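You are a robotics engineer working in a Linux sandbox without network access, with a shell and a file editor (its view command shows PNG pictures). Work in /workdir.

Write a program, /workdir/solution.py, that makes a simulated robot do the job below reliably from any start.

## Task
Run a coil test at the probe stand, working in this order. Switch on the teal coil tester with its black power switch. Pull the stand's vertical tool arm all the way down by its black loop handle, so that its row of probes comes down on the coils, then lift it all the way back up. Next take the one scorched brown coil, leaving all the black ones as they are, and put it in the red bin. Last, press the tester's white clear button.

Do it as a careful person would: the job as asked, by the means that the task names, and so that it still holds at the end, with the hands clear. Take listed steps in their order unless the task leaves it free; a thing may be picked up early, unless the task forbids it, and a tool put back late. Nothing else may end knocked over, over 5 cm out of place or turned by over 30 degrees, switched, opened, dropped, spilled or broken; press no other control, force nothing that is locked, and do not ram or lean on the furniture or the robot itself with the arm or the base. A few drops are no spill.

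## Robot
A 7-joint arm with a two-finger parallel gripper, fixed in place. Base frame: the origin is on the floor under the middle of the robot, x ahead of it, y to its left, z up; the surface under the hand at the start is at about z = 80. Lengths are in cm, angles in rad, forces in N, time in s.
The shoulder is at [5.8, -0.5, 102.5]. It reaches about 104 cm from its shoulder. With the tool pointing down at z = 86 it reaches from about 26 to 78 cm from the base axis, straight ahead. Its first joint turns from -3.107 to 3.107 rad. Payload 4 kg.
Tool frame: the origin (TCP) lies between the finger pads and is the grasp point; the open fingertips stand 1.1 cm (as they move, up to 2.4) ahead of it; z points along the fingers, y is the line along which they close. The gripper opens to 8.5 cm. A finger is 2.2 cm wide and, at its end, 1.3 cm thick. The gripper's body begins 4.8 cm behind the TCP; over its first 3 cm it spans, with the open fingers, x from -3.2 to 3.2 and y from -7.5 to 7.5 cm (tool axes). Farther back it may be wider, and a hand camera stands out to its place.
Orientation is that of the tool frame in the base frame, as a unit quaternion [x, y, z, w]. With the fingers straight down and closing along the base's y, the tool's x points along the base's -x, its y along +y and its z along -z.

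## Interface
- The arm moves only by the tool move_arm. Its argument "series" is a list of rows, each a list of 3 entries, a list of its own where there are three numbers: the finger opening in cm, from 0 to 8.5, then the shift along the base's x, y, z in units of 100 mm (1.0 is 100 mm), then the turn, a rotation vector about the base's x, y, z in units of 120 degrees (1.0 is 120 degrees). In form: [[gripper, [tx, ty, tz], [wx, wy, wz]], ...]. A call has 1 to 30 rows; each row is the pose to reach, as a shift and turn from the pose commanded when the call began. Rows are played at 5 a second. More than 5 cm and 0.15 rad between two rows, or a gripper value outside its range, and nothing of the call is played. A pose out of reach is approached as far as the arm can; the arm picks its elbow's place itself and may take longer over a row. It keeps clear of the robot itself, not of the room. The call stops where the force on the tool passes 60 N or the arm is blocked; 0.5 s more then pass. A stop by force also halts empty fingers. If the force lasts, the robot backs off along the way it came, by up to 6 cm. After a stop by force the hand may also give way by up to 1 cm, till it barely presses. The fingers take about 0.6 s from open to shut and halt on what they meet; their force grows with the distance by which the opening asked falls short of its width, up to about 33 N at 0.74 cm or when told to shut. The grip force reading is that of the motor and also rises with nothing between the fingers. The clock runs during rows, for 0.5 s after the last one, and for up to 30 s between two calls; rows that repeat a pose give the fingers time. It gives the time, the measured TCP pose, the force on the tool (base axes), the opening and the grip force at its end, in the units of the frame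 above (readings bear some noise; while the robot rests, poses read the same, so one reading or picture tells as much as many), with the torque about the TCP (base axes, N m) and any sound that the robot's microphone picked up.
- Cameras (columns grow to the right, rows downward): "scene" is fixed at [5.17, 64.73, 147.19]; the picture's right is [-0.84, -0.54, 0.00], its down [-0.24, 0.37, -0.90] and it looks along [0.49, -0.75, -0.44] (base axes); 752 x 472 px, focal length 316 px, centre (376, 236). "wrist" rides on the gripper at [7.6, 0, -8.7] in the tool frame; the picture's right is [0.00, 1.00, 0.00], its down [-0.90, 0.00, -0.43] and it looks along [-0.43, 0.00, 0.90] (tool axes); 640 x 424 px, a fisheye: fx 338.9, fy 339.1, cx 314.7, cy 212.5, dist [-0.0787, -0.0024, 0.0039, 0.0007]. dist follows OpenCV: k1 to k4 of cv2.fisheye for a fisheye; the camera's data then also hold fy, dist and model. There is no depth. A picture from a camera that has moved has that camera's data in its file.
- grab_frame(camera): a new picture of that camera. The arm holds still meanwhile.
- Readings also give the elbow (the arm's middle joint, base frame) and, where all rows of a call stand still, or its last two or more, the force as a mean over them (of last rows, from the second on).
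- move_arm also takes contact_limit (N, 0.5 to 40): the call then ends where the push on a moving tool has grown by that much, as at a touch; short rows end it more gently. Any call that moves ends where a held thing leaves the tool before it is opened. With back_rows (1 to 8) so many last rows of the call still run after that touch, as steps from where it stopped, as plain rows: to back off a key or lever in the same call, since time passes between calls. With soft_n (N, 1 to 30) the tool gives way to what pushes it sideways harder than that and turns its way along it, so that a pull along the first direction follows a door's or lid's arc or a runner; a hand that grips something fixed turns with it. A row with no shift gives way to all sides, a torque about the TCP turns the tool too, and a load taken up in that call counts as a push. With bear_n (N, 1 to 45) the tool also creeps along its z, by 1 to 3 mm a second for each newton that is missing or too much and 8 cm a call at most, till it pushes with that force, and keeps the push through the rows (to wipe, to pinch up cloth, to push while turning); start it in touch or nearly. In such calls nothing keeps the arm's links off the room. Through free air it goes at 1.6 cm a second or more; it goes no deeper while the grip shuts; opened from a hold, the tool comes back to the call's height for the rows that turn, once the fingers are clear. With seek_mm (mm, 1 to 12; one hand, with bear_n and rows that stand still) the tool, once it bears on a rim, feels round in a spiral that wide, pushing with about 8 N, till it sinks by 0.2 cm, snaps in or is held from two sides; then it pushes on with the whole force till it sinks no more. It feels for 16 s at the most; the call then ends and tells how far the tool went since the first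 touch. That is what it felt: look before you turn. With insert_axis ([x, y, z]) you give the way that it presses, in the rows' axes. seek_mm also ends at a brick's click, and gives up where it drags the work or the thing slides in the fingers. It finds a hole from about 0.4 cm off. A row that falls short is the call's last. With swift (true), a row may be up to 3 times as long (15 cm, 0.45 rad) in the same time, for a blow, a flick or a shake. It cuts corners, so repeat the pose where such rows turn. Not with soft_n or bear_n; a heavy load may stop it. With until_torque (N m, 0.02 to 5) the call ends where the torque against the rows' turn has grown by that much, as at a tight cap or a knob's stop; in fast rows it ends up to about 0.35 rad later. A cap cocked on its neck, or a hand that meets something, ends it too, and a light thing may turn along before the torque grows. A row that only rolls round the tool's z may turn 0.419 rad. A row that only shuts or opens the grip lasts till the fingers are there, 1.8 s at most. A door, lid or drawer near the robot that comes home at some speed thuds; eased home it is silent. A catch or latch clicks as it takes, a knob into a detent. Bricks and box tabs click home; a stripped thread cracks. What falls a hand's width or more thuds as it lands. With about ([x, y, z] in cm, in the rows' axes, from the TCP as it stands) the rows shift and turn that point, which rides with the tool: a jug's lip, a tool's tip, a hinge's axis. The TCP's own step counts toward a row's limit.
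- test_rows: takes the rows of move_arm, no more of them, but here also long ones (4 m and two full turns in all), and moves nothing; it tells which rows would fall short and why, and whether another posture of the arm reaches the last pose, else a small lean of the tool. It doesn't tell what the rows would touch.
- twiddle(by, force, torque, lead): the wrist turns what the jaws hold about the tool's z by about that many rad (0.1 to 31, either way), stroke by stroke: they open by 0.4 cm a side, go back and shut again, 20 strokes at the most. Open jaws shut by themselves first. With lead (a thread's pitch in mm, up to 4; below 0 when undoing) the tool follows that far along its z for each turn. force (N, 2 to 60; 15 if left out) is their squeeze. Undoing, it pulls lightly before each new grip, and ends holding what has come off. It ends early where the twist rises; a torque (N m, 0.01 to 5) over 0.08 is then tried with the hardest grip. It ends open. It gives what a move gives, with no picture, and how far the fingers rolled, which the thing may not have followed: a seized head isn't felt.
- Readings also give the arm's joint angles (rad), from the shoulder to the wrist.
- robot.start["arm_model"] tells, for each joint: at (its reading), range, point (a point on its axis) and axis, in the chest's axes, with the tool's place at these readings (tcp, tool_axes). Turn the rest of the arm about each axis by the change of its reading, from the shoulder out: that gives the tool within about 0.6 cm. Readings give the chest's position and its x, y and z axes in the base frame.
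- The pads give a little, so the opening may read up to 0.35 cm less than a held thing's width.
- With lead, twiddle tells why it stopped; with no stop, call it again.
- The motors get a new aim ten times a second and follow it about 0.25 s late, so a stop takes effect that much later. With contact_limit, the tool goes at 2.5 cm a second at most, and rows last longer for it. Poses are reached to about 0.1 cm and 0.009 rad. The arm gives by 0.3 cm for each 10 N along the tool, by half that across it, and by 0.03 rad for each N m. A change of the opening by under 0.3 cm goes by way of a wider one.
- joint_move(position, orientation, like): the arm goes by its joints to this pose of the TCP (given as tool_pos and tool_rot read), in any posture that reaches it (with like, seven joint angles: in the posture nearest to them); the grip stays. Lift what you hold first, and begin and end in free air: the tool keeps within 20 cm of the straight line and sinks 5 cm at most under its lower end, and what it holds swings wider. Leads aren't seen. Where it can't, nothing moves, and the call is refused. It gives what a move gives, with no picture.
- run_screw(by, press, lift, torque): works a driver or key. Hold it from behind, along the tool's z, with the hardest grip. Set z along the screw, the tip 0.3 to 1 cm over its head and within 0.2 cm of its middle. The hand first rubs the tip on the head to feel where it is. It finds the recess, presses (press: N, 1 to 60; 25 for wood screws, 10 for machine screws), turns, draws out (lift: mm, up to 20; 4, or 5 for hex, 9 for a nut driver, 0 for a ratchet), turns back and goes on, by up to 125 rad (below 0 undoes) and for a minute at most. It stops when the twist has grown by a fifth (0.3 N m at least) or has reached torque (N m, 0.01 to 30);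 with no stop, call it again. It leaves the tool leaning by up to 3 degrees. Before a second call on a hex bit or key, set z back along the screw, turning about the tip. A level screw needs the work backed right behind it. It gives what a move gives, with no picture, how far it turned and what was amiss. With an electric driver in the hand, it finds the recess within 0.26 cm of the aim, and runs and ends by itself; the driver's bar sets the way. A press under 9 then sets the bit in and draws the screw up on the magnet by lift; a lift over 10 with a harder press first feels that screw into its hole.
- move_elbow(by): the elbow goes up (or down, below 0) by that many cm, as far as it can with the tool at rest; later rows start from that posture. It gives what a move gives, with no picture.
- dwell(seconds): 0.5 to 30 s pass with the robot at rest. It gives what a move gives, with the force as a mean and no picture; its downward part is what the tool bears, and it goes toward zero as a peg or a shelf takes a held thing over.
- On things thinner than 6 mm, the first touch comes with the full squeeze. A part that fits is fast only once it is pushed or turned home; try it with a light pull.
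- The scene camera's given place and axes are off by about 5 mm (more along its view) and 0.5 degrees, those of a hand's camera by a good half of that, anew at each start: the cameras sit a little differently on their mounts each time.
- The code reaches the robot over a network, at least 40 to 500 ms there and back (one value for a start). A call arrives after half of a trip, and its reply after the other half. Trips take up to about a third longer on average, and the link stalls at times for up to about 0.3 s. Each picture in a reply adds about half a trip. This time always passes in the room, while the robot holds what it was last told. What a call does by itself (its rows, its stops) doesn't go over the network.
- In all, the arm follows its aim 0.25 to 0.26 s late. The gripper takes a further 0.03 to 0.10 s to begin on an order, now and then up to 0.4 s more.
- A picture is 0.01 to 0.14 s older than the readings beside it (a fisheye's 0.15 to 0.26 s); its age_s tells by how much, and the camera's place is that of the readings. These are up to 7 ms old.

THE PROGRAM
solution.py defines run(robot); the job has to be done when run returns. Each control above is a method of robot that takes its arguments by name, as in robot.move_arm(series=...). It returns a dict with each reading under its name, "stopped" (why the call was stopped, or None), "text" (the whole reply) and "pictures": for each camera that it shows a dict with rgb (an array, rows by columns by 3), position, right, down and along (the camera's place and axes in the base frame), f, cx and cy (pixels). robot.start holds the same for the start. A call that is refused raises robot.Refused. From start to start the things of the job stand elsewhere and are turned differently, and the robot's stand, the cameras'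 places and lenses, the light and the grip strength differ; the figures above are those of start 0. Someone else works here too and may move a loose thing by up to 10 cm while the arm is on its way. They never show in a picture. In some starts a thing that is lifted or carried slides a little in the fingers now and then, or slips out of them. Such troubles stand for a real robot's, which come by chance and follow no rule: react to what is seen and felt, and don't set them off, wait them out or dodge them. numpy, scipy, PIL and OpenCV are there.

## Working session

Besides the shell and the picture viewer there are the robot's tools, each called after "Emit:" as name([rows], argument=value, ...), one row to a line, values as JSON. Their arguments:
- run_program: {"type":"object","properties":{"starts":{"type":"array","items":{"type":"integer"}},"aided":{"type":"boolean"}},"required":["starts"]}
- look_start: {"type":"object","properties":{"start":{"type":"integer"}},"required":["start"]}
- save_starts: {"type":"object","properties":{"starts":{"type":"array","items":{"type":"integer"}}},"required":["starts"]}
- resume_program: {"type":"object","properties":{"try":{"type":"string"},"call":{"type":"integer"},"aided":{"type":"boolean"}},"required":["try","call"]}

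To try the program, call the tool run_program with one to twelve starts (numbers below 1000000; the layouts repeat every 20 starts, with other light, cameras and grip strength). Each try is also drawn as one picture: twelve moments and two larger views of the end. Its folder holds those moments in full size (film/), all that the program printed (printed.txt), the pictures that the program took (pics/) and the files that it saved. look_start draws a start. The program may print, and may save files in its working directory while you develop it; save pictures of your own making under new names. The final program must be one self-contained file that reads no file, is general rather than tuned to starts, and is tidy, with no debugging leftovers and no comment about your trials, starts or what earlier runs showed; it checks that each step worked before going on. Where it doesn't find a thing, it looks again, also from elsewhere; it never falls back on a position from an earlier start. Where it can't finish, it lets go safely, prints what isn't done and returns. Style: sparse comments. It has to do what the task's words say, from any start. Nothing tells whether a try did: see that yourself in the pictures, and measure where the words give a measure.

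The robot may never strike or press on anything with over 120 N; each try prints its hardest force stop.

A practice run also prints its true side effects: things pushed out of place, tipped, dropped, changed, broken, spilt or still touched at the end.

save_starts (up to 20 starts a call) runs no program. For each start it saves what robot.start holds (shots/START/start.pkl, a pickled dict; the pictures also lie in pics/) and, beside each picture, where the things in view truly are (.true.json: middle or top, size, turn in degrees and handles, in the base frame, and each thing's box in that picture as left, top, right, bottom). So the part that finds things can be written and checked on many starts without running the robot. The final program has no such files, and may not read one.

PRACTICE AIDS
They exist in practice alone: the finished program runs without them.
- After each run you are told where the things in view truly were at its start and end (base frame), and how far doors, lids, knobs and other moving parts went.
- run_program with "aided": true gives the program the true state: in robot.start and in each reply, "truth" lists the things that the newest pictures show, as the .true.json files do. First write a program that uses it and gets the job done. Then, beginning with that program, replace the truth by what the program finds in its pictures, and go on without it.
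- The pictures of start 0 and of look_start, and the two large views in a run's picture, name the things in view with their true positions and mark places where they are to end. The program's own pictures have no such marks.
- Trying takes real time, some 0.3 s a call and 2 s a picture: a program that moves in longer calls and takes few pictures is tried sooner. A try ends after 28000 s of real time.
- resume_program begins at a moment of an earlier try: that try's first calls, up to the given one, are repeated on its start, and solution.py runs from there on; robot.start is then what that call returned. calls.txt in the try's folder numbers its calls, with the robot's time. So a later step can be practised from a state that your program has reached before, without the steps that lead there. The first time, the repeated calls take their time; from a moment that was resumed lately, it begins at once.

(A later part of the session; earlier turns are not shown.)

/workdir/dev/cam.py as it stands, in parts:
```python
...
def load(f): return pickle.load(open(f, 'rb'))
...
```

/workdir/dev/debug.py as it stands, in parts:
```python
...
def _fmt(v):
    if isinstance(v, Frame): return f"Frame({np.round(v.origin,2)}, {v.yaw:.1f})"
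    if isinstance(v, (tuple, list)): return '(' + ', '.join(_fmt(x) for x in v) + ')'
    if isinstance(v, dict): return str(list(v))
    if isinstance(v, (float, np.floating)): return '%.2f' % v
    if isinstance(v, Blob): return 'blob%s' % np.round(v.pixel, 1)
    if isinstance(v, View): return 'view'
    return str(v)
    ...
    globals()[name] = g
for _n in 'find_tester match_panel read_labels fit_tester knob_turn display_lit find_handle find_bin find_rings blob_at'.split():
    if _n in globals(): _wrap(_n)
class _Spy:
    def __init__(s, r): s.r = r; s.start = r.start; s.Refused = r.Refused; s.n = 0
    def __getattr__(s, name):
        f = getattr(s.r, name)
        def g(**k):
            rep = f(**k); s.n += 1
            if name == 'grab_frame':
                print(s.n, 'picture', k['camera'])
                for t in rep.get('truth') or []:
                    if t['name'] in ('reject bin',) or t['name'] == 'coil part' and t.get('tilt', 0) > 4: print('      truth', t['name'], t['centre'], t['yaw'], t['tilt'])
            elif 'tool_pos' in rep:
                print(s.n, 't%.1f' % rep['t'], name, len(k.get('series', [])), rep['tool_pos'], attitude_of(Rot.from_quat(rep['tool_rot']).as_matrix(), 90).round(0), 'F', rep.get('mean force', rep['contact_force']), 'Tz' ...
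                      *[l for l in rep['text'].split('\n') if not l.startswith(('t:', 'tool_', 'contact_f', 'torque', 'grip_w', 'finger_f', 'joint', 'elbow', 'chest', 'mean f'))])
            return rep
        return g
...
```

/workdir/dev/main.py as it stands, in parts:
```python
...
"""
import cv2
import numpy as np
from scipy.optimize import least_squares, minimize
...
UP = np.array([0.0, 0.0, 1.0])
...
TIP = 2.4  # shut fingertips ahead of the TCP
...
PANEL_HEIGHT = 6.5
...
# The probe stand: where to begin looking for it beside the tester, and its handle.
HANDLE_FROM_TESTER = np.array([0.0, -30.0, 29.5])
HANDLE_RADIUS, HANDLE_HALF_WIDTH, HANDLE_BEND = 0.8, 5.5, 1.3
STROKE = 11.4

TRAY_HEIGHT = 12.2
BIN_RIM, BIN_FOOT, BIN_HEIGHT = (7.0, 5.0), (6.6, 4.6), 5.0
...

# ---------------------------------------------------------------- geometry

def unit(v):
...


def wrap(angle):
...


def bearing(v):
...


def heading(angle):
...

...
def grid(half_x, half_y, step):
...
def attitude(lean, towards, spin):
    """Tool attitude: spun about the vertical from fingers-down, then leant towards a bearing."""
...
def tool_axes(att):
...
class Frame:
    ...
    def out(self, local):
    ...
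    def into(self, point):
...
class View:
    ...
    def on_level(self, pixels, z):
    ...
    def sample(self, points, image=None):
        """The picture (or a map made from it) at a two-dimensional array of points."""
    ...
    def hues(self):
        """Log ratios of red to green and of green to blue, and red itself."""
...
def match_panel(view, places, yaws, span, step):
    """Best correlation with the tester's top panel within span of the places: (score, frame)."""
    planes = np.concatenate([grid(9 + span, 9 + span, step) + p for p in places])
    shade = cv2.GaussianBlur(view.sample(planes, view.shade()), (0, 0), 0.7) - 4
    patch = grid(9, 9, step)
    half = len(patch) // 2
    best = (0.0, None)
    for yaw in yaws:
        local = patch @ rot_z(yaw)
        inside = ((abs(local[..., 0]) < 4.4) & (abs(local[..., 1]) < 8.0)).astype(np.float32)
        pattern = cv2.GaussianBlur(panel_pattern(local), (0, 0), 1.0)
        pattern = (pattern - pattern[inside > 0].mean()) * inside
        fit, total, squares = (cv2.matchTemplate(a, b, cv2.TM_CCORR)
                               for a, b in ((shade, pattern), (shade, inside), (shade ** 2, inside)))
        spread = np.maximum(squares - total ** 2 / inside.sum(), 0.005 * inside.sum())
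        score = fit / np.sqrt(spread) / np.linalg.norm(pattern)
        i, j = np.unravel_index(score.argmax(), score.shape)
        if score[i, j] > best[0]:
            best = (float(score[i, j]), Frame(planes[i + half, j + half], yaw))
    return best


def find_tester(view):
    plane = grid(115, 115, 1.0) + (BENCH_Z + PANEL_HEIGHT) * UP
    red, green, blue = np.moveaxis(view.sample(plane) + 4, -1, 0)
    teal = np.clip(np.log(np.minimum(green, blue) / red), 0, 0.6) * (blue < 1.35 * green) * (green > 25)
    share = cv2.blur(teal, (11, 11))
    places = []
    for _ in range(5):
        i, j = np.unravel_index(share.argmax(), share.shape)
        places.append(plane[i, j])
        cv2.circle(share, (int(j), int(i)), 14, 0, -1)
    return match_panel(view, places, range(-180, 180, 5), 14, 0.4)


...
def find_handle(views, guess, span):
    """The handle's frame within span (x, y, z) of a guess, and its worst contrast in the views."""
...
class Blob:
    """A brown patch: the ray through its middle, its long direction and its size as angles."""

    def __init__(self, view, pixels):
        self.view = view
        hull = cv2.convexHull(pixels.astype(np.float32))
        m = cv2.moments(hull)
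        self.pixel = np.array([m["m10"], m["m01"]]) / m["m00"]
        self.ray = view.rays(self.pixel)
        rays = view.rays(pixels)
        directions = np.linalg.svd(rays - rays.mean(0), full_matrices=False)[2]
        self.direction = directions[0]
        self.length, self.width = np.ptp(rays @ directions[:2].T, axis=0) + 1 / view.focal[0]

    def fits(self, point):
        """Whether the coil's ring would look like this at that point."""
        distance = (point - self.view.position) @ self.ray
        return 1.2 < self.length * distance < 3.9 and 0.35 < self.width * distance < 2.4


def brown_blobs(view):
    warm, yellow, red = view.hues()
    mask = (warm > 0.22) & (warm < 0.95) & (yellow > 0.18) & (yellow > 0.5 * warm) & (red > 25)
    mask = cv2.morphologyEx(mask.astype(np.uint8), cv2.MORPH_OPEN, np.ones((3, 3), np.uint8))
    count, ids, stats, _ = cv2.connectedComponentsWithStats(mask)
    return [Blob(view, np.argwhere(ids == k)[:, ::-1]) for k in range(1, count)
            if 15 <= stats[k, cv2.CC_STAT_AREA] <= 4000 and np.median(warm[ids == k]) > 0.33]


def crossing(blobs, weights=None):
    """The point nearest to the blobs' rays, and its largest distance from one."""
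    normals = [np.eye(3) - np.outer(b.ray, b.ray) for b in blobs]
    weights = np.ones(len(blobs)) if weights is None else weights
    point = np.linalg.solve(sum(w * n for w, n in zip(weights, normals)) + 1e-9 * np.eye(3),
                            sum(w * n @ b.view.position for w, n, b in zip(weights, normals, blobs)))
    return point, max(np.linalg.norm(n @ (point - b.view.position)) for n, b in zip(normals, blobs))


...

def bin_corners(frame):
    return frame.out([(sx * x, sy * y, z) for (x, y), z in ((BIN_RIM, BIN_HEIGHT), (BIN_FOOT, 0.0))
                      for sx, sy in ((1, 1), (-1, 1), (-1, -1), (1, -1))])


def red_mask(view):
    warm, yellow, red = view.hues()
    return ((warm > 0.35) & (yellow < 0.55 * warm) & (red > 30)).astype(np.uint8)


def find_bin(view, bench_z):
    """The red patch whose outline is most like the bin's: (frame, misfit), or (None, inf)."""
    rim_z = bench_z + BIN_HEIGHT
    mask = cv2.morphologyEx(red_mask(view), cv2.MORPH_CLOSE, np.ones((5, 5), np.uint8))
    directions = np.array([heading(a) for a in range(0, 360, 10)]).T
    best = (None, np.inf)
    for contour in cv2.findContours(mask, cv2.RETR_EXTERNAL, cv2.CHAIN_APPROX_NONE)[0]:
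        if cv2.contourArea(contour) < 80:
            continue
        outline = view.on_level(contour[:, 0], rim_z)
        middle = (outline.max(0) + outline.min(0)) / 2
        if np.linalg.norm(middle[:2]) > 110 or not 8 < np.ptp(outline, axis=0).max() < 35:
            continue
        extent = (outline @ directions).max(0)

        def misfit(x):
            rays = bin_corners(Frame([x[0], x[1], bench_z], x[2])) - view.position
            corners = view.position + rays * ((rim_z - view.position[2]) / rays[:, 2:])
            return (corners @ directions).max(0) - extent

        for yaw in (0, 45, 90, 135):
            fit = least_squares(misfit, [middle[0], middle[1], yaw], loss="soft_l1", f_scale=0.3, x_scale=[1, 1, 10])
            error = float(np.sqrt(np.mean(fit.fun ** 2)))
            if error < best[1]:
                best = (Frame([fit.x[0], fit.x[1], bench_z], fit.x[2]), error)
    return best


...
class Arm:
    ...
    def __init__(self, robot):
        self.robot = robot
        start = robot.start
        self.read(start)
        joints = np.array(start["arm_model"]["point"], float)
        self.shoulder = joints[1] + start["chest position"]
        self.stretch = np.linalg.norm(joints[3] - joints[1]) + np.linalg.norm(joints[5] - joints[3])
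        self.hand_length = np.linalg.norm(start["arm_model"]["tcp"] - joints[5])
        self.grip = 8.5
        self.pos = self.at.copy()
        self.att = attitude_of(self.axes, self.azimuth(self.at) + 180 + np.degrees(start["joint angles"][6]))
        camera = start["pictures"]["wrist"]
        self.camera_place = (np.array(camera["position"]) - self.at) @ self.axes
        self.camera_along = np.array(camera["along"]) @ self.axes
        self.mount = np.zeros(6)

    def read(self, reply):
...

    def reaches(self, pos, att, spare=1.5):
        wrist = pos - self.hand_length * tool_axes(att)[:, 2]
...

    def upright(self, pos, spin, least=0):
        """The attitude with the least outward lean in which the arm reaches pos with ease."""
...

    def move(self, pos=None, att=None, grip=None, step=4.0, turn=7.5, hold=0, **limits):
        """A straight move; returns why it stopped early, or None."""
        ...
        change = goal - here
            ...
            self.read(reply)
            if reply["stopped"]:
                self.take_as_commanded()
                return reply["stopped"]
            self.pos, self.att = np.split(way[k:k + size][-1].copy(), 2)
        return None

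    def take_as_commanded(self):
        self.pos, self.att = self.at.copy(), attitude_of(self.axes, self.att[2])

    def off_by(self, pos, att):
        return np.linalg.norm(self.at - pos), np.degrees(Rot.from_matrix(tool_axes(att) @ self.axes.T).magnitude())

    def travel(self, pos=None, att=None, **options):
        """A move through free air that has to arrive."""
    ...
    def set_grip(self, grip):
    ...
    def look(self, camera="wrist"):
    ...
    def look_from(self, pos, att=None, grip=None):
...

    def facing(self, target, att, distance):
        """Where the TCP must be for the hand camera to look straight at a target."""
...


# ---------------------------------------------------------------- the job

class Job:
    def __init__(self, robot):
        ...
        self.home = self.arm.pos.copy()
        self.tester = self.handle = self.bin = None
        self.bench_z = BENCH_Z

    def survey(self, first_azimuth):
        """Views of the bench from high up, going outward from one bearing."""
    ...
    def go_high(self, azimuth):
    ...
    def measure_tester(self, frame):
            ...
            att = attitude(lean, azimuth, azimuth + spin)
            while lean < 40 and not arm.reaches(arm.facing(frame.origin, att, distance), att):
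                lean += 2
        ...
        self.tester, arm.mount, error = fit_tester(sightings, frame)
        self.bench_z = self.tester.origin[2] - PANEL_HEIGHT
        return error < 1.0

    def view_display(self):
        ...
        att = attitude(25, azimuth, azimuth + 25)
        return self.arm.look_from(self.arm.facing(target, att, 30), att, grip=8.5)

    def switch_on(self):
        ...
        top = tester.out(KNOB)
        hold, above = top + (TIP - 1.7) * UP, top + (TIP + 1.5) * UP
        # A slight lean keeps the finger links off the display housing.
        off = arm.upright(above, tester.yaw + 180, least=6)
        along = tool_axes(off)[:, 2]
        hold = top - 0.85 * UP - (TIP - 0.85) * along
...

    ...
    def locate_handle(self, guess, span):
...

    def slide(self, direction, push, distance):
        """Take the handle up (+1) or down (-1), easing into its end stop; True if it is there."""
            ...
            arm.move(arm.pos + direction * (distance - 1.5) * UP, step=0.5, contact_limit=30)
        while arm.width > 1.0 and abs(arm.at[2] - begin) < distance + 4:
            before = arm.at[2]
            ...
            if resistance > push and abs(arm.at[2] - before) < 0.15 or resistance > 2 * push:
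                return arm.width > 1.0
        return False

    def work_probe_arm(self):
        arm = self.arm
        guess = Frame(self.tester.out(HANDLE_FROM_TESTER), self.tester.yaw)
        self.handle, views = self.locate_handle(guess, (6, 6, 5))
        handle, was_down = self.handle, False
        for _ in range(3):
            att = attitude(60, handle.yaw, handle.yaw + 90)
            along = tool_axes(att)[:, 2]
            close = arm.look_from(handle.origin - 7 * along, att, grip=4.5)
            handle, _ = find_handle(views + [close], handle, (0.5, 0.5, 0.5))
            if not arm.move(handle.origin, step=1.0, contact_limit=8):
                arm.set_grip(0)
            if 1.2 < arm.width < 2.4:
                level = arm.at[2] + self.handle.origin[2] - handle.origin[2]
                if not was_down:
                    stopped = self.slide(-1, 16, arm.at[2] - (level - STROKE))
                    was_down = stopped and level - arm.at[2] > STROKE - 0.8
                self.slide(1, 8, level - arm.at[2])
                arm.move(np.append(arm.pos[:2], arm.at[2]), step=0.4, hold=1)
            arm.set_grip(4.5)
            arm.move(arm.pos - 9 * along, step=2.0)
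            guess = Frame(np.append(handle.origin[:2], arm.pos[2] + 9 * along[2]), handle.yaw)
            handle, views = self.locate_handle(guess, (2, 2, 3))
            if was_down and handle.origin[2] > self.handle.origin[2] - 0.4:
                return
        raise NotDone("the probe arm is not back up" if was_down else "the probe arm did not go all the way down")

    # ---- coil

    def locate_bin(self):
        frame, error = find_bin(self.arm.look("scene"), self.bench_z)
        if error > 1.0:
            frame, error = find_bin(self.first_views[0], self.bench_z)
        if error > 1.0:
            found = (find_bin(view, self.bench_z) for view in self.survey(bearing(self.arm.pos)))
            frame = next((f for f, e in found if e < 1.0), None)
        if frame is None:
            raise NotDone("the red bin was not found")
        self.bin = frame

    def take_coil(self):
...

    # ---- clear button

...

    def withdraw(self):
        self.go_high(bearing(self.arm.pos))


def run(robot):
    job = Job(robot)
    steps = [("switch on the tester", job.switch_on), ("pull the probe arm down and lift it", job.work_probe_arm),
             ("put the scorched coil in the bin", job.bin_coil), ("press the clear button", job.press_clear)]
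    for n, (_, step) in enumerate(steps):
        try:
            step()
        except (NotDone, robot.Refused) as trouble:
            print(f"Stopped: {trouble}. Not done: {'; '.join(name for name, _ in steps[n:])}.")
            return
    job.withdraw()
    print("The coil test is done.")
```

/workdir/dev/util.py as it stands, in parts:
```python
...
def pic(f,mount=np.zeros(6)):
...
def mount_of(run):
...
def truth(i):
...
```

```bash
cd /workdir && cat > /tmp/a.py <<'E'
import sys; sys.path.insert(0,'dev')
import main
from util import *
old=main.red_mask
def mk(k):
    def rm(view):
        warm, yellow, red = view.hues()
        m=(warm > 0.35) & (yellow < 0.55 * warm) & (red > 30)
        if m.any(): m&= red>k*np.percentile(red[m],95)
        return m.astype(np.uint8)
    return rm
items=[]
for i in range(20):
    for c in('scene','wrist'): items.append((f'shots/{i}/pics/000_{c}.png',np.zeros(6),i))
for run,i,names in (('runs/005_start6',6,['085','088','090','093']),('runs/005_start1',1,['087','090','092','096']),('runs/005_start3',3,['087','089','092','096'])):
    for n in names: items.append((f'{run}/pics/{n}_wrist.png',mount_of(run)[0],i))
for f,m,i in items:
    v=pic(f,m); t=truth(i)['bin']; s=''
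    for k in (0,0.35,0.5):
        main.red_mask=mk(k)
        fr,e=main.find_bin(v,80.)
        s+='   | %5.2f %5.1f %5.1f'%(e,np.linalg.norm(fr.origin-t.origin),(fr.yaw-t.yaw)%180-90) if fr else '   |   none          '
    print(f[-32:].ljust(32),s)
E
python3 /tmp/a.py
```

```text
shots/0/pics/000_scene.png          |  0.85   0.8   2.0   |  1.23   0.7  -8.0   |  4.22   6.0 -78.0
shots/0/pics/000_wrist.png          |  0.43   0.6  -0.1   |  0.45   0.6   0.1   |  0.60   0.6   0.0
shots/1/pics/000_scene.png          |  0.39   0.5   1.0   |  0.39   0.5   1.0   |  0.39   0.5   1.0
shots/1/pics/000_wrist.png          |  0.32   0.4  -1.5   |  0.34   0.4  -0.7   |  0.38   0.4  -0.3
shots/2/pics/000_scene.png          |  0.44   1.8  -0.6   |  1.09   2.1   2.0   |  5.42   8.9  52.0
shots/2/pics/000_wrist.png          |  0.32   1.1   0.1   |  0.40   1.0   0.4   |  0.61   0.9   1.2
shots/3/pics/000_scene.png          |  0.97   1.5   1.0   |  1.25   1.3   1.0   |  1.82   0.8  -9.0
shots/3/pics/000_wrist.png          |  0.44   0.8   1.0   |  0.45   0.8   1.0   |  0.56   0.7   1.0
shots/4/pics/000_scene.png          |  0.20   0.4   0.1   |  0.20   0.4   0.1   |  0.20   0.4   0.1
shots/4/pics/000_wrist.png          |  0.38   0.7   0.2   |  0.38   0.7   0.2   |  0.40   0.7   0.0
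shots/5/pics/000_scene.png          |  0.26   0.5  -0.1   |  0.26   0.5  -0.1   |  0.26   0.5  -0.3
shots/5/pics/000_wrist.png          |  0.33   0.3  -0.9   |  0.33   0.3  -0.9   |  0.35   0.3  -1.2
shots/6/pics/000_scene.png          |  0.20   1.1   0.2   |  0.20   1.1   0.2   |  0.20   1.1   0.2
shots/6/pics/000_wrist.png          |  0.17   0.7   0.8   |  0.18   0.8   0.6   |  0.20   0.9   0.6
shots/7/pics/000_scene.png          |  0.56   1.8  -2.1   |  0.67   1.8  -2.1   |  1.32   1.5  -4.0
shots/7/pics/000_wrist.png          |  0.32   0.4  -0.2   |  0.32   0.4  -0.2   |  0.32   0.4  -0.2
shots/8/pics/000_scene.png          |  0.39   2.9   2.2   |  0.52   2.5   2.0   |  1.26   2.4   1.6
shots/8/pics/000_wrist.png          |  0.62   0.3  -0.3   |  0.62   0.3  -0.3   |  0.71   0.2  -0.4
shots/9/pics/000_scene.png          |  2.45   6.3 -79.9   |  0.66   1.4   0.5   |  0.96   1.3   0.4
shots/9/pics/000_wrist.png          |  0.25   0.6  -1.8   |  0.26   0.7  -1.0   |  0.30   0.7  -0.7
shots/10/pics/000_scene.png         |  0.66   1.2  -1.0   |  0.92   1.1  -1.0   |  1.18   1.2  -1.0
shots/10/pics/000_wrist.png         |  1.53   0.3   1.9   |  1.56   0.2   1.6   |  1.66   0.2   1.4
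shots/11/pics/000_scene.png         |  0.22   0.9  -0.2   |  0.22   0.9  -0.2   |  0.22   0.9  -0.2
shots/11/pics/000_wrist.png         |  0.62   0.7   2.0   |  0.71   0.7   2.0   |  1.13   0.5   2.0
shots/12/pics/000_scene.png         |  0.82   2.4   4.0   |  1.04   2.4   4.0   |  1.42   2.0  -6.0
shots/12/pics/000_wrist.png         |  0.35   0.3  -0.0   |  0.35   0.3  -0.0   |  0.35   0.3  -0.0
shots/13/pics/000_scene.png         |  0.18   0.8  -0.6   |  0.18   0.8  -0.6   |  0.18   0.8  -0.6
shots/13/pics/000_wrist.png         |  0.31   0.7  -0.2   |  0.31   0.7  -0.2   |  0.31   0.7  -0.2
shots/14/pics/000_scene.png         |  0.51   0.9  -0.2   |  0.51   0.9  -0.2   |  0.51   0.9  -0.2
shots/14/pics/000_wrist.png         |  0.23   0.5  -0.3   |  0.23   0.5  -0.3   |  0.23   0.5  -0.3
shots/15/pics/000_scene.png         |  0.33   0.8   1.1   |  0.33   0.8   1.1   |  0.33   0.8   1.1
shots/15/pics/000_wrist.png         |  0.22   0.5   0.0   |  0.22   0.5   0.0   |  0.22   0.5   0.0
shots/16/pics/000_scene.png         |  0.58   1.8  -0.1   |  1.50   1.7   1.1   |  1.77   2.2  76.1
shots/16/pics/000_wrist.png         |  0.40   0.4  -0.1   |  0.40   0.4  -0.1   |  0.40   0.4  -0.1
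shots/17/pics/000_scene.png         |  0.24   0.2   0.2   |  0.24   0.2   0.2   |  0.24   0.2   0.2
shots/17/pics/000_wrist.png         |  0.26   0.1  -0.0   |  0.26   0.1  -0.0   |  0.26   0.1  -0.0
shots/18/pics/000_scene.png         |  0.38   0.9   0.4   |  0.38   0.9   0.4   |  0.38   0.9   0.4
shots/18/pics/000_wrist.png         |  4.03   6.0  89.0   |  4.21   6.2  89.0   |  4.58   6.0  89.0
shots/19/pics/000_scene.png         |  0.20   1.1  -0.4   |  0.20   1.0  -0.2   |  0.22   1.0   0.1
shots/19/pics/000_wrist.png         |  0.54   0.2  -4.6   |  0.71   0.1  -3.2   |  0.85   0.2  -2.9
ns/005_start6/pics/085_wrist.png    |  0.59   0.3  -1.2   |  0.59   0.3  -1.2   |  0.59   0.3  -1.2
ns/005_start6/pics/088_wrist.png    |  1.04   0.3  -0.5   |  1.04   0.3  -0.5   |  1.04   0.3  -0.5
ns/005_start6/pics/090_wrist.png    |  1.06   0.4  -0.1   |  1.07   0.4  -0.2   |  1.14   0.4  -2.7
ns/005_start6/pics/093_wrist.png    |  0.30   0.0   0.9   |  0.32   0.0   0.8   |  0.33   0.1   0.6
ns/005_start1/pics/087_wrist.png    |  0.33   0.1  -0.1   |  0.33   0.1  -0.1   |  0.34   0.1   0.1
ns/005_start1/pics/090_wrist.png    |  0.29   0.1  -0.1   |  0.32   0.1   0.1   |  0.34   0.1   0.2
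ns/005_start1/pics/092_wrist.png    |  0.32   0.0  -0.2   |  0.34   0.0  -0.1   |  0.36   0.1  -0.0
ns/005_start1/pics/096_wrist.png    |  0.30   0.1  -0.1   |  0.30   0.1  -0.1   |  0.32   0.0   0.1
ns/005_start3/pics/087_wrist.png    |  0.33   0.0   0.7   |  0.33   0.0   0.7   |  0.33   0.0   0.7
ns/005_start3/pics/089_wrist.png    |  0.35   0.1   0.5   |  0.35   0.1   0.5   |  0.35   0.1   0.5
ns/005_start3/pics/092_wrist.png    |  0.35   0.1   0.7   |  0.35   0.1   0.7   |  0.35   0.1   0.7
ns/005_start3/pics/096_wrist.png    |  0.73   0.3   1.0   |  0.73   0.3   1.0   |  0.74   0.4   1.0
```

```bash
cd /workdir && cp dev/main.py dev/main_v2.py && cat > /tmp/edit.py <<'E'
import re
s=open('/workdir/dev/main.py').read()
def rep(a,b):
    global s
    assert s.count(a)==1,(s.count(a),a)
    s=s.replace(a,b)
def between(a,b,new):
    global s
    i=s.index(a); j=s.index(b,i) if b else len(s)
    s=s[:i]+new+s[j:]

between('TRAY_HEIGHT = 12.2','# ---------------------------------------------------------------- geometry','''# Trays and stand, measured from the bench under the handle; boxes are pairs of corners.
TRAY_FRONT, TRAY_HEIGHT = -5.0, 12.2
STAND_BOXES = [((TRAY_FRONT, -52, 0), (25, 15.5, TRAY_HEIGHT)), ((7.5, -52, 0), (25, 14, 17.6)),
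               ((-0.8, -6.3, 35.2), (10, 6.3, 36.8)), ((5.5, -16, 26.5), (25, 16, 90))]
TESTER_BOXES = [((-7, -9, -7), (10, 9, 3.3)), ((5, -9, 0), (10, 9, 5.5))]
BIN_RIM, BIN_FOOT, BIN_HEIGHT = (7.0, 5.0), (6.6, 4.6), 5.0

# The hand as spheres in the tool frame: x, y, z, radius.
HAND = np.array([(0, side * y, z, r) for y, z, r in ((1.8, 0.9, 0.9), (2.8, -2, 1.5), (4.6, -6.5, 2.2)) for side in (1, -1)]
                + [(7.8, 0, -10, 2.8), (0, 0, -8, 3.8), (0, 0, -13, 4.4), (0, 0, -19, 5), (0, 0, -25, 5), (0, 0, -31, 6.5)])


class NotDone(Exception):
    """A step could not be finished."""


class Slipped(Exception):
    """What the fingers held has left them."""


''')

rep('np.median(warm[ids == k]) > 0.33]','np.median(warm[ids == k]) > 0.3]')
rep('''        self.direction = directions[0]
''','''        self.level_direction = unit(np.cross(np.cross(self.ray, directions[0]), UP))
''')
rep('''    """A brown patch: the ray through its middle, its long direction and its size as angles."""''',
    '''    """A brown patch: the ray through its middle, its size as angles and the way it would lie."""''')

between('def crossing(blobs','def bin_corners','''class Ring:
    """The scorched coil's winding, where the rays of its blobs in several views cross."""

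    def __init__(self, blobs):
        self.blobs = blobs
        normals = [np.eye(3) - np.outer(b.ray, b.ray) for b in blobs]
        weights = np.ones(len(blobs))
        for _ in range(2):
            self.point = np.linalg.solve(sum(w * n for w, n in zip(weights, normals)) + 1e-9 * np.eye(3),
                                         sum(w * n @ b.view.position for w, n, b in zip(weights, normals, blobs)))
            offsets = [self.point - b.view.position for b in blobs]
            weights = [400 / (offset @ offset + 1) for offset in offsets]
        self.miss = max(np.linalg.norm(n @ offset) for n, offset in zip(normals, offsets))
        self.direction = np.linalg.svd([b.level_direction for b in blobs])[2][0]

    def seen_again(self, view):
        """The ring with one more view taken in, or None if it isn't there."""
        rings = [Ring(self.blobs + [b]) for b in brown_blobs(view) if b.fits(self.point)]
        return min((r for r in rings if r.miss < 0.7 and np.linalg.norm(r.point - self.point) < 2),
                   key=lambda r: r.miss, default=None)


def find_rings(first, second):
    """Places where two views agree on a brown ring."""
    others = brown_blobs(second)
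    rings = [Ring([a, b]) for a in brown_blobs(first) for b in others]
    return [r for r in rings if r.miss < 0.4 and all(b.fits(r.point) for b in r.blobs)]


''')

between('def red_mask','    directions = np.array([heading(a)','''def find_bin(view, bench_z, near=None):
    """The red patch whose outline is most like the bin's: (frame, misfit), or (None, inf)."""
    rim_z = bench_z + BIN_HEIGHT
    warm, yellow, red = view.hues()
    mask = ((warm > 0.35) & (yellow < 0.55 * warm) & (red > 30)).astype(np.uint8)
    mask = cv2.morphologyEx(mask, cv2.MORPH_CLOSE, np.ones((5, 5), np.uint8))
''')
rep('''        extent = (outline @ directions).max(0)
''','''        if near is not None and np.linalg.norm((middle - near)[:2]) > 18:
            continue
        extent = (outline @ directions).max(0)
''')
rep('''    return best


# ---------------------------------------------------------------- the arm
''','''    return best


def bin_holds_coil(view, frame):
    """Whether the coil's grey foot or its brown ring shows against the bin's red floor."""
    floor = frame.out(grid(BIN_FOOT[0] - 0.5, BIN_FOOT[1] - 0.5, 0.1) + UP)
    grey = (view.sample(floor, view.hues()[0]) < 0.2).astype(np.uint8)
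    if cv2.morphologyEx(grey, cv2.MORPH_OPEN, np.ones((4, 4), np.uint8)).mean() > 0.02:
        return True
    places = [(b, view.on_level(b.pixel, floor[0, 0, 2])) for b in brown_blobs(view)]
    return any(b.fits(p) and all(abs(frame.into(p)[:2]) < BIN_FOOT) for b, p in places)


# ---------------------------------------------------------------- the arm
''')

rep('''        self.grip = 8.5
''','''        self.grip, self.carrying = 8.5, False
''')
between('    def reaches(self','    def upright','''    def reach_left(self, pos, axes):
        """How far the wrist is from being stretched out or folded up."""
        distance = np.linalg.norm(pos - self.hand_length * axes[:, 2] - self.shoulder)
        return min(distance - 25, self.stretch - distance)

    def reaches(self, pos, att):
        return self.reach_left(pos, tool_axes(att)) > 2

''')
rep('''            if reply["stopped"]:
                self.take_as_commanded()
                return reply["stopped"]
            self.pos, self.att = np.split(way[k:k + size][-1].copy(), 2)
        return None
''','''            self.pos, self.att = np.split(way[k:k + size][-1].copy(), 2)
            if reply["stopped"]:
                self.take_as_commanded()
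            if self.carrying and self.width < 0.25:
                self.carrying = False
                raise Slipped()
            if reply["stopped"]:
                return reply["stopped"]
        return None
''')
between('    def facing(self','# ---------------------------------------------------------------- the job','''    def facing(self, target, axes, distance, rise=0.0):
        """Where the TCP must be for the hand camera to face a target; rise keeps it above the fingers."""
        return target - axes @ (self.camera_place + distance * unit(self.camera_along + [0, 0, rise]))


''')
s=s.replace('arm.facing(frame.origin, att, distance)','arm.facing(frame.origin, tool_axes(att), distance)')
rep('self.arm.facing(target, att, 30)','self.arm.facing(target, tool_axes(att), 30)')
rep('''        self.tester = self.handle = self.bin = None
''','''        self.tester = self.stand = self.bin = None
''')
rep('''        hold, above = top + (TIP - 1.7) * UP, top + (TIP + 1.5) * UP
        # A slight lean keeps the finger links off the display housing.
        off = arm.upright(above, tester.yaw + 180, least=6)
''','''        # A slight lean keeps the finger links off the display housing.
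        off = arm.upright(top + (TIP + 1.5) * UP, tester.yaw + 180, least=6)
''')

between('    def work_probe_arm','    # ---- clear button','''    def work_probe_arm(self):
        arm = self.arm
        handle, views = self.locate_handle(Frame(self.tester.out(HANDLE_FROM_TESTER), self.tester.yaw), (6, 6, 5))
        self.stand = Frame(np.append(handle.origin[:2], self.bench_z), handle.yaw)
        top, was_down = handle.origin[2], False
        for _ in range(3):
            att = attitude(60, handle.yaw, handle.yaw + 90)
            along = tool_axes(att)[:, 2]
            close = arm.look_from(handle.origin - 7 * along, att, grip=4.5)
            handle, _ = find_handle(views + [close], handle, (0.5, 0.5, 0.5))
            if not arm.move(handle.origin, step=1.0, contact_limit=8):
                arm.set_grip(0)
            if not was_down and self.holds_handle():
                was_down = self.slide(-1, 16, arm.at[2] - (top - STROKE)) and top - arm.at[2] > STROKE - 1
            if self.holds_handle():
                self.slide(1, 8, top - arm.at[2])
            level = arm.at[2]
            arm.move(np.append(arm.pos[:2], level), step=0.4, hold=1)
            arm.set_grip(4.5)
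            arm.move(arm.pos - 9 * along, step=2.0)
            handle, views = self.locate_handle(Frame(np.append(handle.origin[:2], level), handle.yaw), (2, 2, 5))
            if was_down and handle.origin[2] > top - 0.4:
                return
        raise NotDone("the probe arm is not back up" if was_down else "the probe arm did not go all the way down")

    # ---- moving among the things on the bench

    def clearance(self, pos, axes):
        boxes = [(self.stand, box) for box in STAND_BOXES] + [(self.tester, box) for box in TESTER_BOXES]
        boxes.append((self.bin, ((-BIN_RIM[0], -BIN_RIM[1], 0), (*BIN_RIM, BIN_HEIGHT))))
        centres = pos + HAND[:, :3] @ axes.T
        gaps = [centres[:, 2] - self.bench_z]
        for frame, (low, high) in boxes:
            local = frame.into(centres)
            gaps.append(np.linalg.norm(local - np.clip(local, low, high), axis=1))
        return (np.min(gaps, 0) - HAND[:, 3]).min()

    def choose(self, spot, places, cost=None, room=1.5):
        """The most upright attitude of low cost in which the hand has reach and room at its places."""
        azimuth = self.arm.azimuth(spot)
        best = (np.inf, None)
        for lean, aside, spin in product(range(0, 56, 5), (0, -15, 20, 40, 60), range(20, 201, 10)):
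            att = attitude(lean, azimuth + aside, azimuth + spin)
            total = 0.5 * lean + 0.02 * abs(aside) + 0.05 * spin
            if total < best[0]:
                axes = tool_axes(att)
                total += cost(axes) if cost else 0
            if total < best[0]:
                total += 40 * max(max(room - self.clearance(p, axes), 4 - self.arm.reach_left(p, axes), 0)
                                  for p in places(axes))
            if total < best[0]:
                best = (total, att)
        return best[1]

    def in_front(self, point):
        """The nearest place before the stand where the hand is free to turn."""
        x, y, z = self.stand.into(point)
        return self.stand.out([min(x, -15), y, max(z, 22)])

    def go(self, pos, att, **options):
        """Travel straight where there is room, else by way of the free space before the stand."""
        arm = self.arm
        way = np.linspace([*arm.pos, *arm.att], [*pos, *att], 15)
        room = [self.clearance(pose[:3], tool_axes(pose[3:])) for pose in way]
        if min(room) < min(4, room[0], room[-1]) - 0.2:
            arm.travel(self.in_front(arm.pos))
            arm.travel(self.in_front(pos), att)
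        arm.travel(pos, att, **options)

    def look_down_at(self, spot, shifts=(0,)):
        def places(axes):
            return [self.arm.facing(spot, axes, 31, rise=1) + shift * axes[:, 1] for shift in shifts]

        att = self.choose(spot, places, room=3)
        views = []
        for pos in places(tool_axes(att)):
            self.go(pos, att, hold=2)
            views.append(self.arm.look())
        return views

    # ---- coil

    def locate_bin(self, views):
        found = (find_bin(view, self.bench_z) for view in chain(views, self.survey(bearing(self.arm.pos))))
        self.bin = next((frame for frame, error in found if error < 1.2), self.bin)
        if self.bin is None:
            raise NotDone("the red bin was not found")

    def bin_stayed(self, view):
        """Whether the bin shows where it was; its place is brought up to date."""
        frame, _ = find_bin(view, self.bench_z, near=self.bin.origin)
        if frame is None:
            return False
        before, self.bin = self.bin, frame
        return np.linalg.norm(frame.origin - before.origin) < 1.5

    def view_bin(self):
        for n in range(6):
            view, = self.look_down_at(self.bin.origin)
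            if self.bin_stayed(view):
                return view
            if n % 2:
                self.locate_bin([self.arm.look("scene")])
        raise NotDone("the red bin was lost from sight")

    def look_over_tray(self, y):
        att = attitude(50, self.stand.yaw, self.stand.yaw)
        views = []
        for shift in (4.5, -4.5):
            self.go(self.stand.out([-7, y + shift, 27.5]), att, grip=8.5, hold=2)
            views.append(self.arm.look())
        return views

    def find_coil(self, last_place):
        """Look for the brown ring on the tray and on the bench, nearest to where it was last first."""
        x, y, _ = self.stand.into(last_place)
        spots = [(2, -5), (2, 6), (2, -12), (min(x, -11), y), (-14, y - 14), (-14, y + 14), (-28, y)]
        for spot in sorted(spots, key=lambda s: np.hypot(s[0] - x, s[1] - y)):
            if spot[0] > TRAY_FRONT:
                views = self.look_over_tray(spot[1])
            else:
                views = self.look_down_at(self.stand.out([*spot, 0]), (4.5, -4.5))
            rings = [r for r in find_rings(*views) if self.could_rest_at(r.point) and
                     np.linalg.norm((r.point - last_place)[:2]) < 35]
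            if rings:
                return max(rings, key=lambda r: sum(b.length * b.width for b in r.blobs))
        raise NotDone("the scorched coil was not found")

    def could_rest_at(self, point):
        x, y, z = self.stand.into(point)
        on_tray = TRAY_FRONT - 2 < x < 22 and abs(y) < 17 and TRAY_HEIGHT - 1 < z < TRAY_HEIGHT + 7
        return on_tray or x < 0 and 0 < z < BIN_HEIGHT + 2

    def plan_grasp(self, ring):
        """Attitude, opening, TCP from the ring, and where the held coil's middle will be (or None)."""
        stand = self.stand
        if stand.into(ring.point)[2] > TRAY_HEIGHT + 2.5:
            # Standing in its slot: reach in under the probes and pinch the ring's near half.
            att = attitude(50, stand.yaw, stand.yaw)
            return att, 2.6, stand.axes @ [0.7, 0, 0.25] - TIP * tool_axes(att)[:, 2], np.array([1.5, 2.0, 4.0])

        def offset(axes):
            """Lying down: the fingertips' lowest corners go a little below the ring's middle."""
            corner = axes @ [1.1 * np.clip(-4 * axes[2, 0], -1, 1), 0, TIP]
            return -corner - (0.55 - 1.5 * abs(axes[2, 1])) * UP

        def places(axes):
            return [ring.point + offset(axes) + shift for shift in (0, 3.3 * UP, -8 * axes[:, 2])]

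        def misfit(axes):
            return 60 * abs(axes[:, 1] @ ring.direction) + 120 * abs(axes[2, 1])

        att = self.choose(ring.point, places, misfit, room=0.6)
        axes = tool_axes(att)
        return att, 2.4 + 2.4 * abs(axes[:, 1] @ ring.direction), offset(axes), None

    def pick(self, ring):
        """Take the coil by its ring; returns the point of the tool frame to bring over the bin's middle."""
        arm = self.arm
        att, opening, offset, middle = self.plan_grasp(ring)
        along = tool_axes(att)[:, 2]
        for back in (8, 3.5):
            self.go(ring.point + offset - back * along, att, grip=opening, hold=2)
            ring = ring.seen_again(arm.look())
            if ring is None:
                raise Slipped()
        if arm.move(ring.point + offset, step=1.0, contact_limit=4):
            arm.move(arm.pos - 0.25 * along)
        arm.set_grip(0)
        if not 0.25 < arm.width < 3.4:
            arm.set_grip(opening)
            raise Slipped()
        arm.carrying = True
        arm.move(arm.pos + self.stand.axes @ [-0.7, 0, 3.3], step=0.5)
        arm.travel(self.in_front(arm.pos), step=2.5)
        return middle

    def plan_release(self, middle):
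        """Attitude and TCP that hold the coil just over the bin's floor."""
        def place(axes):
            return self.bin.origin + 4 * UP - axes @ ([0, 0, TIP - 0.5] if middle is None else middle)

        def crosswise(axes):
            """A coil picked up lying down reaches out from the fingers: it goes in lengthwise."""
            return 90 * abs(axes[:, 1 if self.arm.width < 2.2 else 0] @ self.bin.axes[:, 0])

        att = self.choose(self.bin.origin, lambda axes: [place(axes) + z * UP for z in (0, 8)],
                          crosswise if middle is None else None, room=0.5 if middle is None else 1.0)
        return att, place(tool_axes(att))

    def put_in_bin(self, middle):
        arm = self.arm
        for _ in range(4):
            self.view_bin()
            att, low = self.plan_release(middle)
            self.go(low + 8 * UP, att, hold=2)
            if not self.bin_stayed(arm.look()):
                continue
            arm.move(low, step=1.0, hold=1, contact_limit=5)
            if self.bin_stayed(arm.look()):
                arm.carrying = False
                arm.set_grip(arm.width + 2)
            arm.travel(low + 8 * UP, step=2.0)
            if not arm.carrying:
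                return
        raise NotDone("the red bin did not stay in place")

    def bin_coil(self):
        arm = self.arm
        self.locate_bin(self.first_views)
        place = self.stand.out([7, -4, 0])
        for _ in range(6):
            ring = self.find_coil(place)
            try:
                self.put_in_bin(self.pick(ring))
            except Slipped:
                arm.move(arm.pos - 4 * arm.axes[:, 2], step=1.0)
            place = arm.pos + 4 * arm.axes[:, 2]
            if bin_holds_coil(self.view_bin(), self.bin):
                return
        raise NotDone("the scorched coil is not in the bin")

''')
rep('''    def slide(self, direction''','''    def holds_handle(self):
        return 1.2 < self.arm.width < 2.4

    def slide(self, direction''')
rep('while arm.width > 1.0 and','while self.holds_handle() and')
rep('return arm.width > 1.0','return self.holds_handle()')
rep('''import cv2
''','''from itertools import chain, product

import cv2
''')
between('    def withdraw','',"""    def withdraw(self):
        self.go_high(bearing(self.arm.pos))

    def let_go(self):
        arm = self.arm
        if arm.carrying:
            arm.carrying = False
            arm.travel(self.in_front(arm.pos), attitude(20, arm.azimuth(arm.pos), arm.att[2]))
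            arm.move(np.append(arm.pos[:2], self.bench_z + 3), step=1.0, contact_limit=4)
        arm.set_grip(max(arm.grip, arm.width + 1.5))
        arm.move(arm.pos - 8 * arm.axes[:, 2], step=1.0, contact_limit=15)


def run(robot):
    job = Job(robot)
    steps = [("switch on the tester", job.switch_on), ("pull the probe arm down and lift it", job.work_probe_arm),
             ("put the scorched coil in the bin", job.bin_coil), ("press the clear button", job.press_clear),
             ("withdraw the hand", job.withdraw)]
    for n, (_, step) in enumerate(steps):
        try:
            step()
        except (NotDone, robot.Refused) as trouble:
            print(f"Stopped: {trouble}. Not done: {'; '.join(name for name, _ in steps[n:])}.")
            with suppress(NotDone, robot.Refused):
                job.let_go()
            return
    print("The coil test is done.")
""")
rep('from itertools','from contextlib import suppress\nfrom itertools')
open('/workdir/dev/main.py','w').write(s)
d=open('/workdir/dev/debug.py').read()
d=d.replace("find_bin find_rings blob_at'","find_bin find_rings bin_holds_coil'")
d=d.replace("    if isinstance(v, View)","    if isinstance(v, Ring): return 'ring(%s miss %.2f dir %.0f %s)' % (np.round(v.point, 2), v.miss, bearing(v.direction), _fmt(v.blobs))\n    if isinstance(v, View)")
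d=d.replace("class _Spy:","""def _wrapm(c, name):
    f = getattr(c, name)
    def g(*a, **k):
        t = _time.process_time(); r = f(*a, **k); print('   ', name, _fmt(r), '[%.1fs]' % (_time.process_time() - t)); return r
    setattr(c, name, g)
_wrapm(Ring, 'seen_again')
for _n in 'plan_grasp plan_release choose'.split(): _wrapm(Job, _n)
class _Spy:""")
open('/workdir/dev/debug.py','w').write(d)
E
python3 /tmp/edit.py && cat dev/main.py dev/debug.py > solution.py && python3 -c "import solution" && python3 -m pyflakes dev/main.py; cat > /tmp/a.py <<'E'
import sys; sys.path.insert(0,'dev')
from util import *
for i in range(20):
    t=truth(i)
    s=pickle.load(open(f'shots/{i}/start.pkl','rb'))
    j=Job(type('R',(),{'start':s})); j.tester=t['tester']; j.bin=t['bin']; h=t['handle']; j.stand=Frame([*h.origin[:2],80],h.yaw); j.arm.width=0.6
    t0=time.time()
    az=j.arm.azimuth(j.bin.origin)
    f=lambda att:'lean %2.0f aside %3.0f spin %3.0f'%(np.linalg.norm(att[:2]),wrap(bearing(att)-az) if att[:2].any() else 0,att[2]-az)
    a,p=j.plan_release(np.array([1.5,2,4])); b,q=j.plan_release(None)
    c=j.choose(j.bin.origin,lambda ax:[j.arm.facing(j.bin.origin,ax,31,rise=1)],room=3)
    print(i,f(a),'%.1f'%j.clearance(p,tool_axes(a)),'|',f(b),'%.1f'%j.clearance(q,tool_axes(b)),'mis %.2f'%abs(tool_axes(b)[:,1]@j.bin.axes[:,0]),'|',f(c),round(time.time()-t0,2))
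E
python3 /tmp/a.py
```

```text
0 lean  0 aside   0 spin  20 1.2 | lean  0 aside   0 spin 140 -0.9 mis 0.03 | lean  0 aside   0 spin  20 0.42
1 lean  0 aside   0 spin  20 1.2 | lean  0 aside   0 spin  20 -0.9 mis 0.09 | lean  0 aside   0 spin  20 0.48
2 lean  0 aside   0 spin  20 1.2 | lean  0 aside   0 spin 130 -0.9 mis 0.05 | lean  5 aside   0 spin  20 0.4
3 lean 15 aside   0 spin  20 1.5 | lean  5 aside   0 spin 150 -0.9 mis 0.08 | lean 10 aside   0 spin  20 0.64
4 lean  0 aside   0 spin  20 1.2 | lean  0 aside   0 spin 130 -0.9 mis 0.05 | lean  0 aside   0 spin  20 0.38
5 lean  0 aside   0 spin  20 1.2 | lean  0 aside   0 spin 190 -0.9 mis 0.02 | lean  0 aside   0 spin  20 0.45
6 lean  0 aside   0 spin  20 1.2 | lean  0 aside   0 spin  70 -0.9 mis 0.04 | lean  0 aside   0 spin  20 0.4
7 lean  0 aside   0 spin  20 1.2 | lean  0 aside   0 spin 170 -0.9 mis 0.04 | lean  0 aside   0 spin  20 0.45
8 lean  0 aside   0 spin  20 1.2 | lean  0 aside   0 spin 100 -0.9 mis 0.02 | lean  0 aside   0 spin  20 0.36
9 lean  5 aside   0 spin  20 1.3 | lean  0 aside   0 spin  20 -0.9 mis 0.07 | lean  5 aside   0 spin  20 0.49
10 lean  0 aside   0 spin  20 1.2 | lean  0 aside   0 spin  40 -0.9 mis 0.03 | lean  0 aside   0 spin  20 0.42
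11 lean 15 aside   0 spin  20 1.5 | lean 10 aside -15 spin  90 -0.9 mis 0.05 | lean 10 aside   0 spin  20 0.8
12 lean  0 aside   0 spin  20 1.2 | lean  0 aside   0 spin 120 -0.9 mis 0.02 | lean  0 aside   0 spin  20 0.39
13 lean  0 aside   0 spin  20 1.2 | lean  0 aside   0 spin 170 -0.9 mis 0.09 | lean  0 aside   0 spin  20 0.49
14 lean  0 aside   0 spin  20 1.2 | lean  0 aside   0 spin 110 -0.9 mis 0.02 | lean  0 aside   0 spin  20 0.36
15 lean  0 aside   0 spin  20 1.2 | lean  0 aside   0 spin 170 -0.9 mis 0.02 | lean  0 aside   0 spin  20 0.43
16 lean  0 aside   0 spin  20 1.2 | lean  0 aside   0 spin  70 -0.9 mis 0.07 | lean  0 aside   0 spin  20 0.36
17 lean  0 aside   0 spin  20 1.2 | lean  0 aside   0 spin  20 -0.9 mis 0.10 | lean  0 aside   0 spin  20 0.42
18 lean  0 aside   0 spin  20 1.2 | lean  0 aside   0 spin 190 -0.9 mis 0.08 | lean  0 aside   0 spin  20 0.57
19 lean 20 aside   0 spin  20 1.5 | lean 15 aside   0 spin  30 -0.9 mis 0.06 | lean 15 aside   0 spin  20 0.99
python3.13: No module named pyflakes
```

```bash
cd /workdir && cat > dev/ed.py <<'E'
class Ed:
    def __init__(s,p): s.p=p; s.s=open(p).read()
    def rep(s,a,b):
        assert s.s.count(a)==1,(s.s.count(a),a)
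        s.s=s.s.replace(a,b)
    def between(s,a,b,new):
        i=s.s.index(a); j=s.s.index(b,i) if b else len(s.s)
        s.s=s.s[:i]+new+s.s[j:]
    def save(s): open(s.p,'w').write(s.s)
E
cat > /tmp/edit.py <<'E'
import sys; sys.path.insert(0,'/workdir/dev')
from ed import Ed
e=Ed('/workdir/dev/main.py')
e.rep('''BIN_RIM, BIN_FOOT, BIN_HEIGHT = (7.0, 5.0), (6.6, 4.6), 5.0
''','''BIN_RIM, BIN_FOOT, BIN_HEIGHT = (7.0, 5.0), (6.6, 4.6), 5.0
BIN_BOXES = [((x, -5, 0), (x, 5, 5)) for x in (-7, 7)] + [((-7, y, 0), (7, y, 5)) for y in (-5, 5)]
''')
e.between('        boxes = [(self.stand, box)','        return (np.min(gaps','''        centres = pos + HAND[:, :3] @ axes.T
        gaps = [centres[:, 2] - self.bench_z]
        for frame, boxes in ((self.stand, STAND_BOXES), (self.tester, TESTER_BOXES), (self.bin, BIN_BOXES)):
            if frame is not None:
                local = frame.into(centres)
                gaps += [np.linalg.norm(local - np.clip(local, *box), axis=1) for box in boxes]
''')
e.rep('''        self.bench_z = self.tester.origin[2] - PANEL_HEIGHT
''','''        self.bench_z = self.tester.origin[2] - PANEL_HEIGHT
        self.stand = self.stand or Frame(self.tester.out(STAND_FROM_TESTER), self.tester.yaw)
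''')
e.rep('HANDLE_FROM_TESTER = np.array([0.0, -30.0, 29.5])','STAND_FROM_TESTER = np.array([0.0, -30.0, -PANEL_HEIGHT])\nHANDLE_HEIGHT = 36.0')
e.rep('Frame(self.tester.out(HANDLE_FROM_TESTER), self.tester.yaw)','Frame(self.stand.out(HANDLE_HEIGHT * UP), self.stand.yaw)')
e.rep('''        return self.arm.look_from(self.arm.facing(target, tool_axes(att), 30), att, grip=8.5)''','''        self.go(self.arm.facing(target, tool_axes(att), 30), att, grip=8.5, hold=2)
        return self.arm.look()''')
e.rep(', room=0.5 if middle is None else 1.0)',', room=1.0)')
e.save()
E
python3 /tmp/edit.py && cat dev/main.py dev/debug.py > solution.py && python3 /tmp/a.py
```

```text
0 lean  0 aside   0 spin  20 2.7 | lean  0 aside   0 spin 140 2.1 mis 0.03 | lean  0 aside   0 spin  20 0.07
1 lean  0 aside   0 spin  20 1.6 | lean  0 aside   0 spin  20 2.1 mis 0.09 | lean  0 aside   0 spin  20 0.07
2 lean  0 aside   0 spin  20 2.7 | lean  0 aside   0 spin 130 2.1 mis 0.05 | lean  5 aside   0 spin  20 0.11
3 lean 15 aside   0 spin  20 3.5 | lean 10 aside   0 spin 140 1.6 mis 0.09 | lean 10 aside   0 spin  20 0.42
4 lean  0 aside   0 spin  20 2.7 | lean  0 aside   0 spin 130 2.1 mis 0.05 | lean  0 aside   0 spin  20 0.07
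5 lean  0 aside   0 spin  20 1.7 | lean  0 aside   0 spin 190 2.1 mis 0.02 | lean  0 aside   0 spin  20 0.07
6 lean  0 aside   0 spin  20 1.6 | lean  0 aside   0 spin  70 2.1 mis 0.04 | lean  0 aside   0 spin  20 0.07
7 lean  0 aside   0 spin  20 2.2 | lean  0 aside   0 spin 170 2.1 mis 0.04 | lean  0 aside   0 spin  20 0.07
8 lean  0 aside   0 spin  20 2.6 | lean  0 aside   0 spin 100 2.1 mis 0.02 | lean  0 aside   0 spin  20 0.07
9 lean  5 aside   0 spin  20 1.8 | lean  0 aside   0 spin  20 2.1 mis 0.07 | lean  5 aside   0 spin  20 0.12
10 lean  0 aside   0 spin  20 1.4 | lean  0 aside   0 spin  40 2.1 mis 0.03 | lean  0 aside   0 spin  20 0.06
11 lean 15 aside   0 spin  20 3.4 | lean 10 aside -15 spin  90 1.4 mis 0.05 | lean 10 aside   0 spin  20 0.5
12 lean  0 aside   0 spin  20 2.7 | lean  0 aside   0 spin 120 2.1 mis 0.02 | lean  0 aside   0 spin  20 0.08
13 lean  0 aside   0 spin  20 2.1 | lean  0 aside   0 spin 170 2.1 mis 0.09 | lean  0 aside   0 spin  20 0.1
14 lean  0 aside   0 spin  20 2.9 | lean  0 aside   0 spin 110 2.1 mis 0.02 | lean  0 aside   0 spin  20 0.08
15 lean  0 aside   0 spin  20 2.3 | lean  0 aside   0 spin 170 2.1 mis 0.02 | lean  0 aside   0 spin  20 0.09
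16 lean  0 aside   0 spin  20 1.6 | lean  0 aside   0 spin  70 2.1 mis 0.07 | lean  0 aside   0 spin  20 0.07
17 lean  0 aside   0 spin  20 1.6 | lean  0 aside   0 spin  20 2.1 mis 0.10 | lean  0 aside   0 spin  20 0.07
18 lean  0 aside   0 spin  20 1.8 | lean  0 aside   0 spin 190 2.1 mis 0.08 | lean  0 aside   0 spin  20 0.09
19 lean 20 aside   0 spin  20 2.4 | lean 20 aside   0 spin  30 1.2 mis 0.05 | lean 15 aside   0 spin  20 0.73
```

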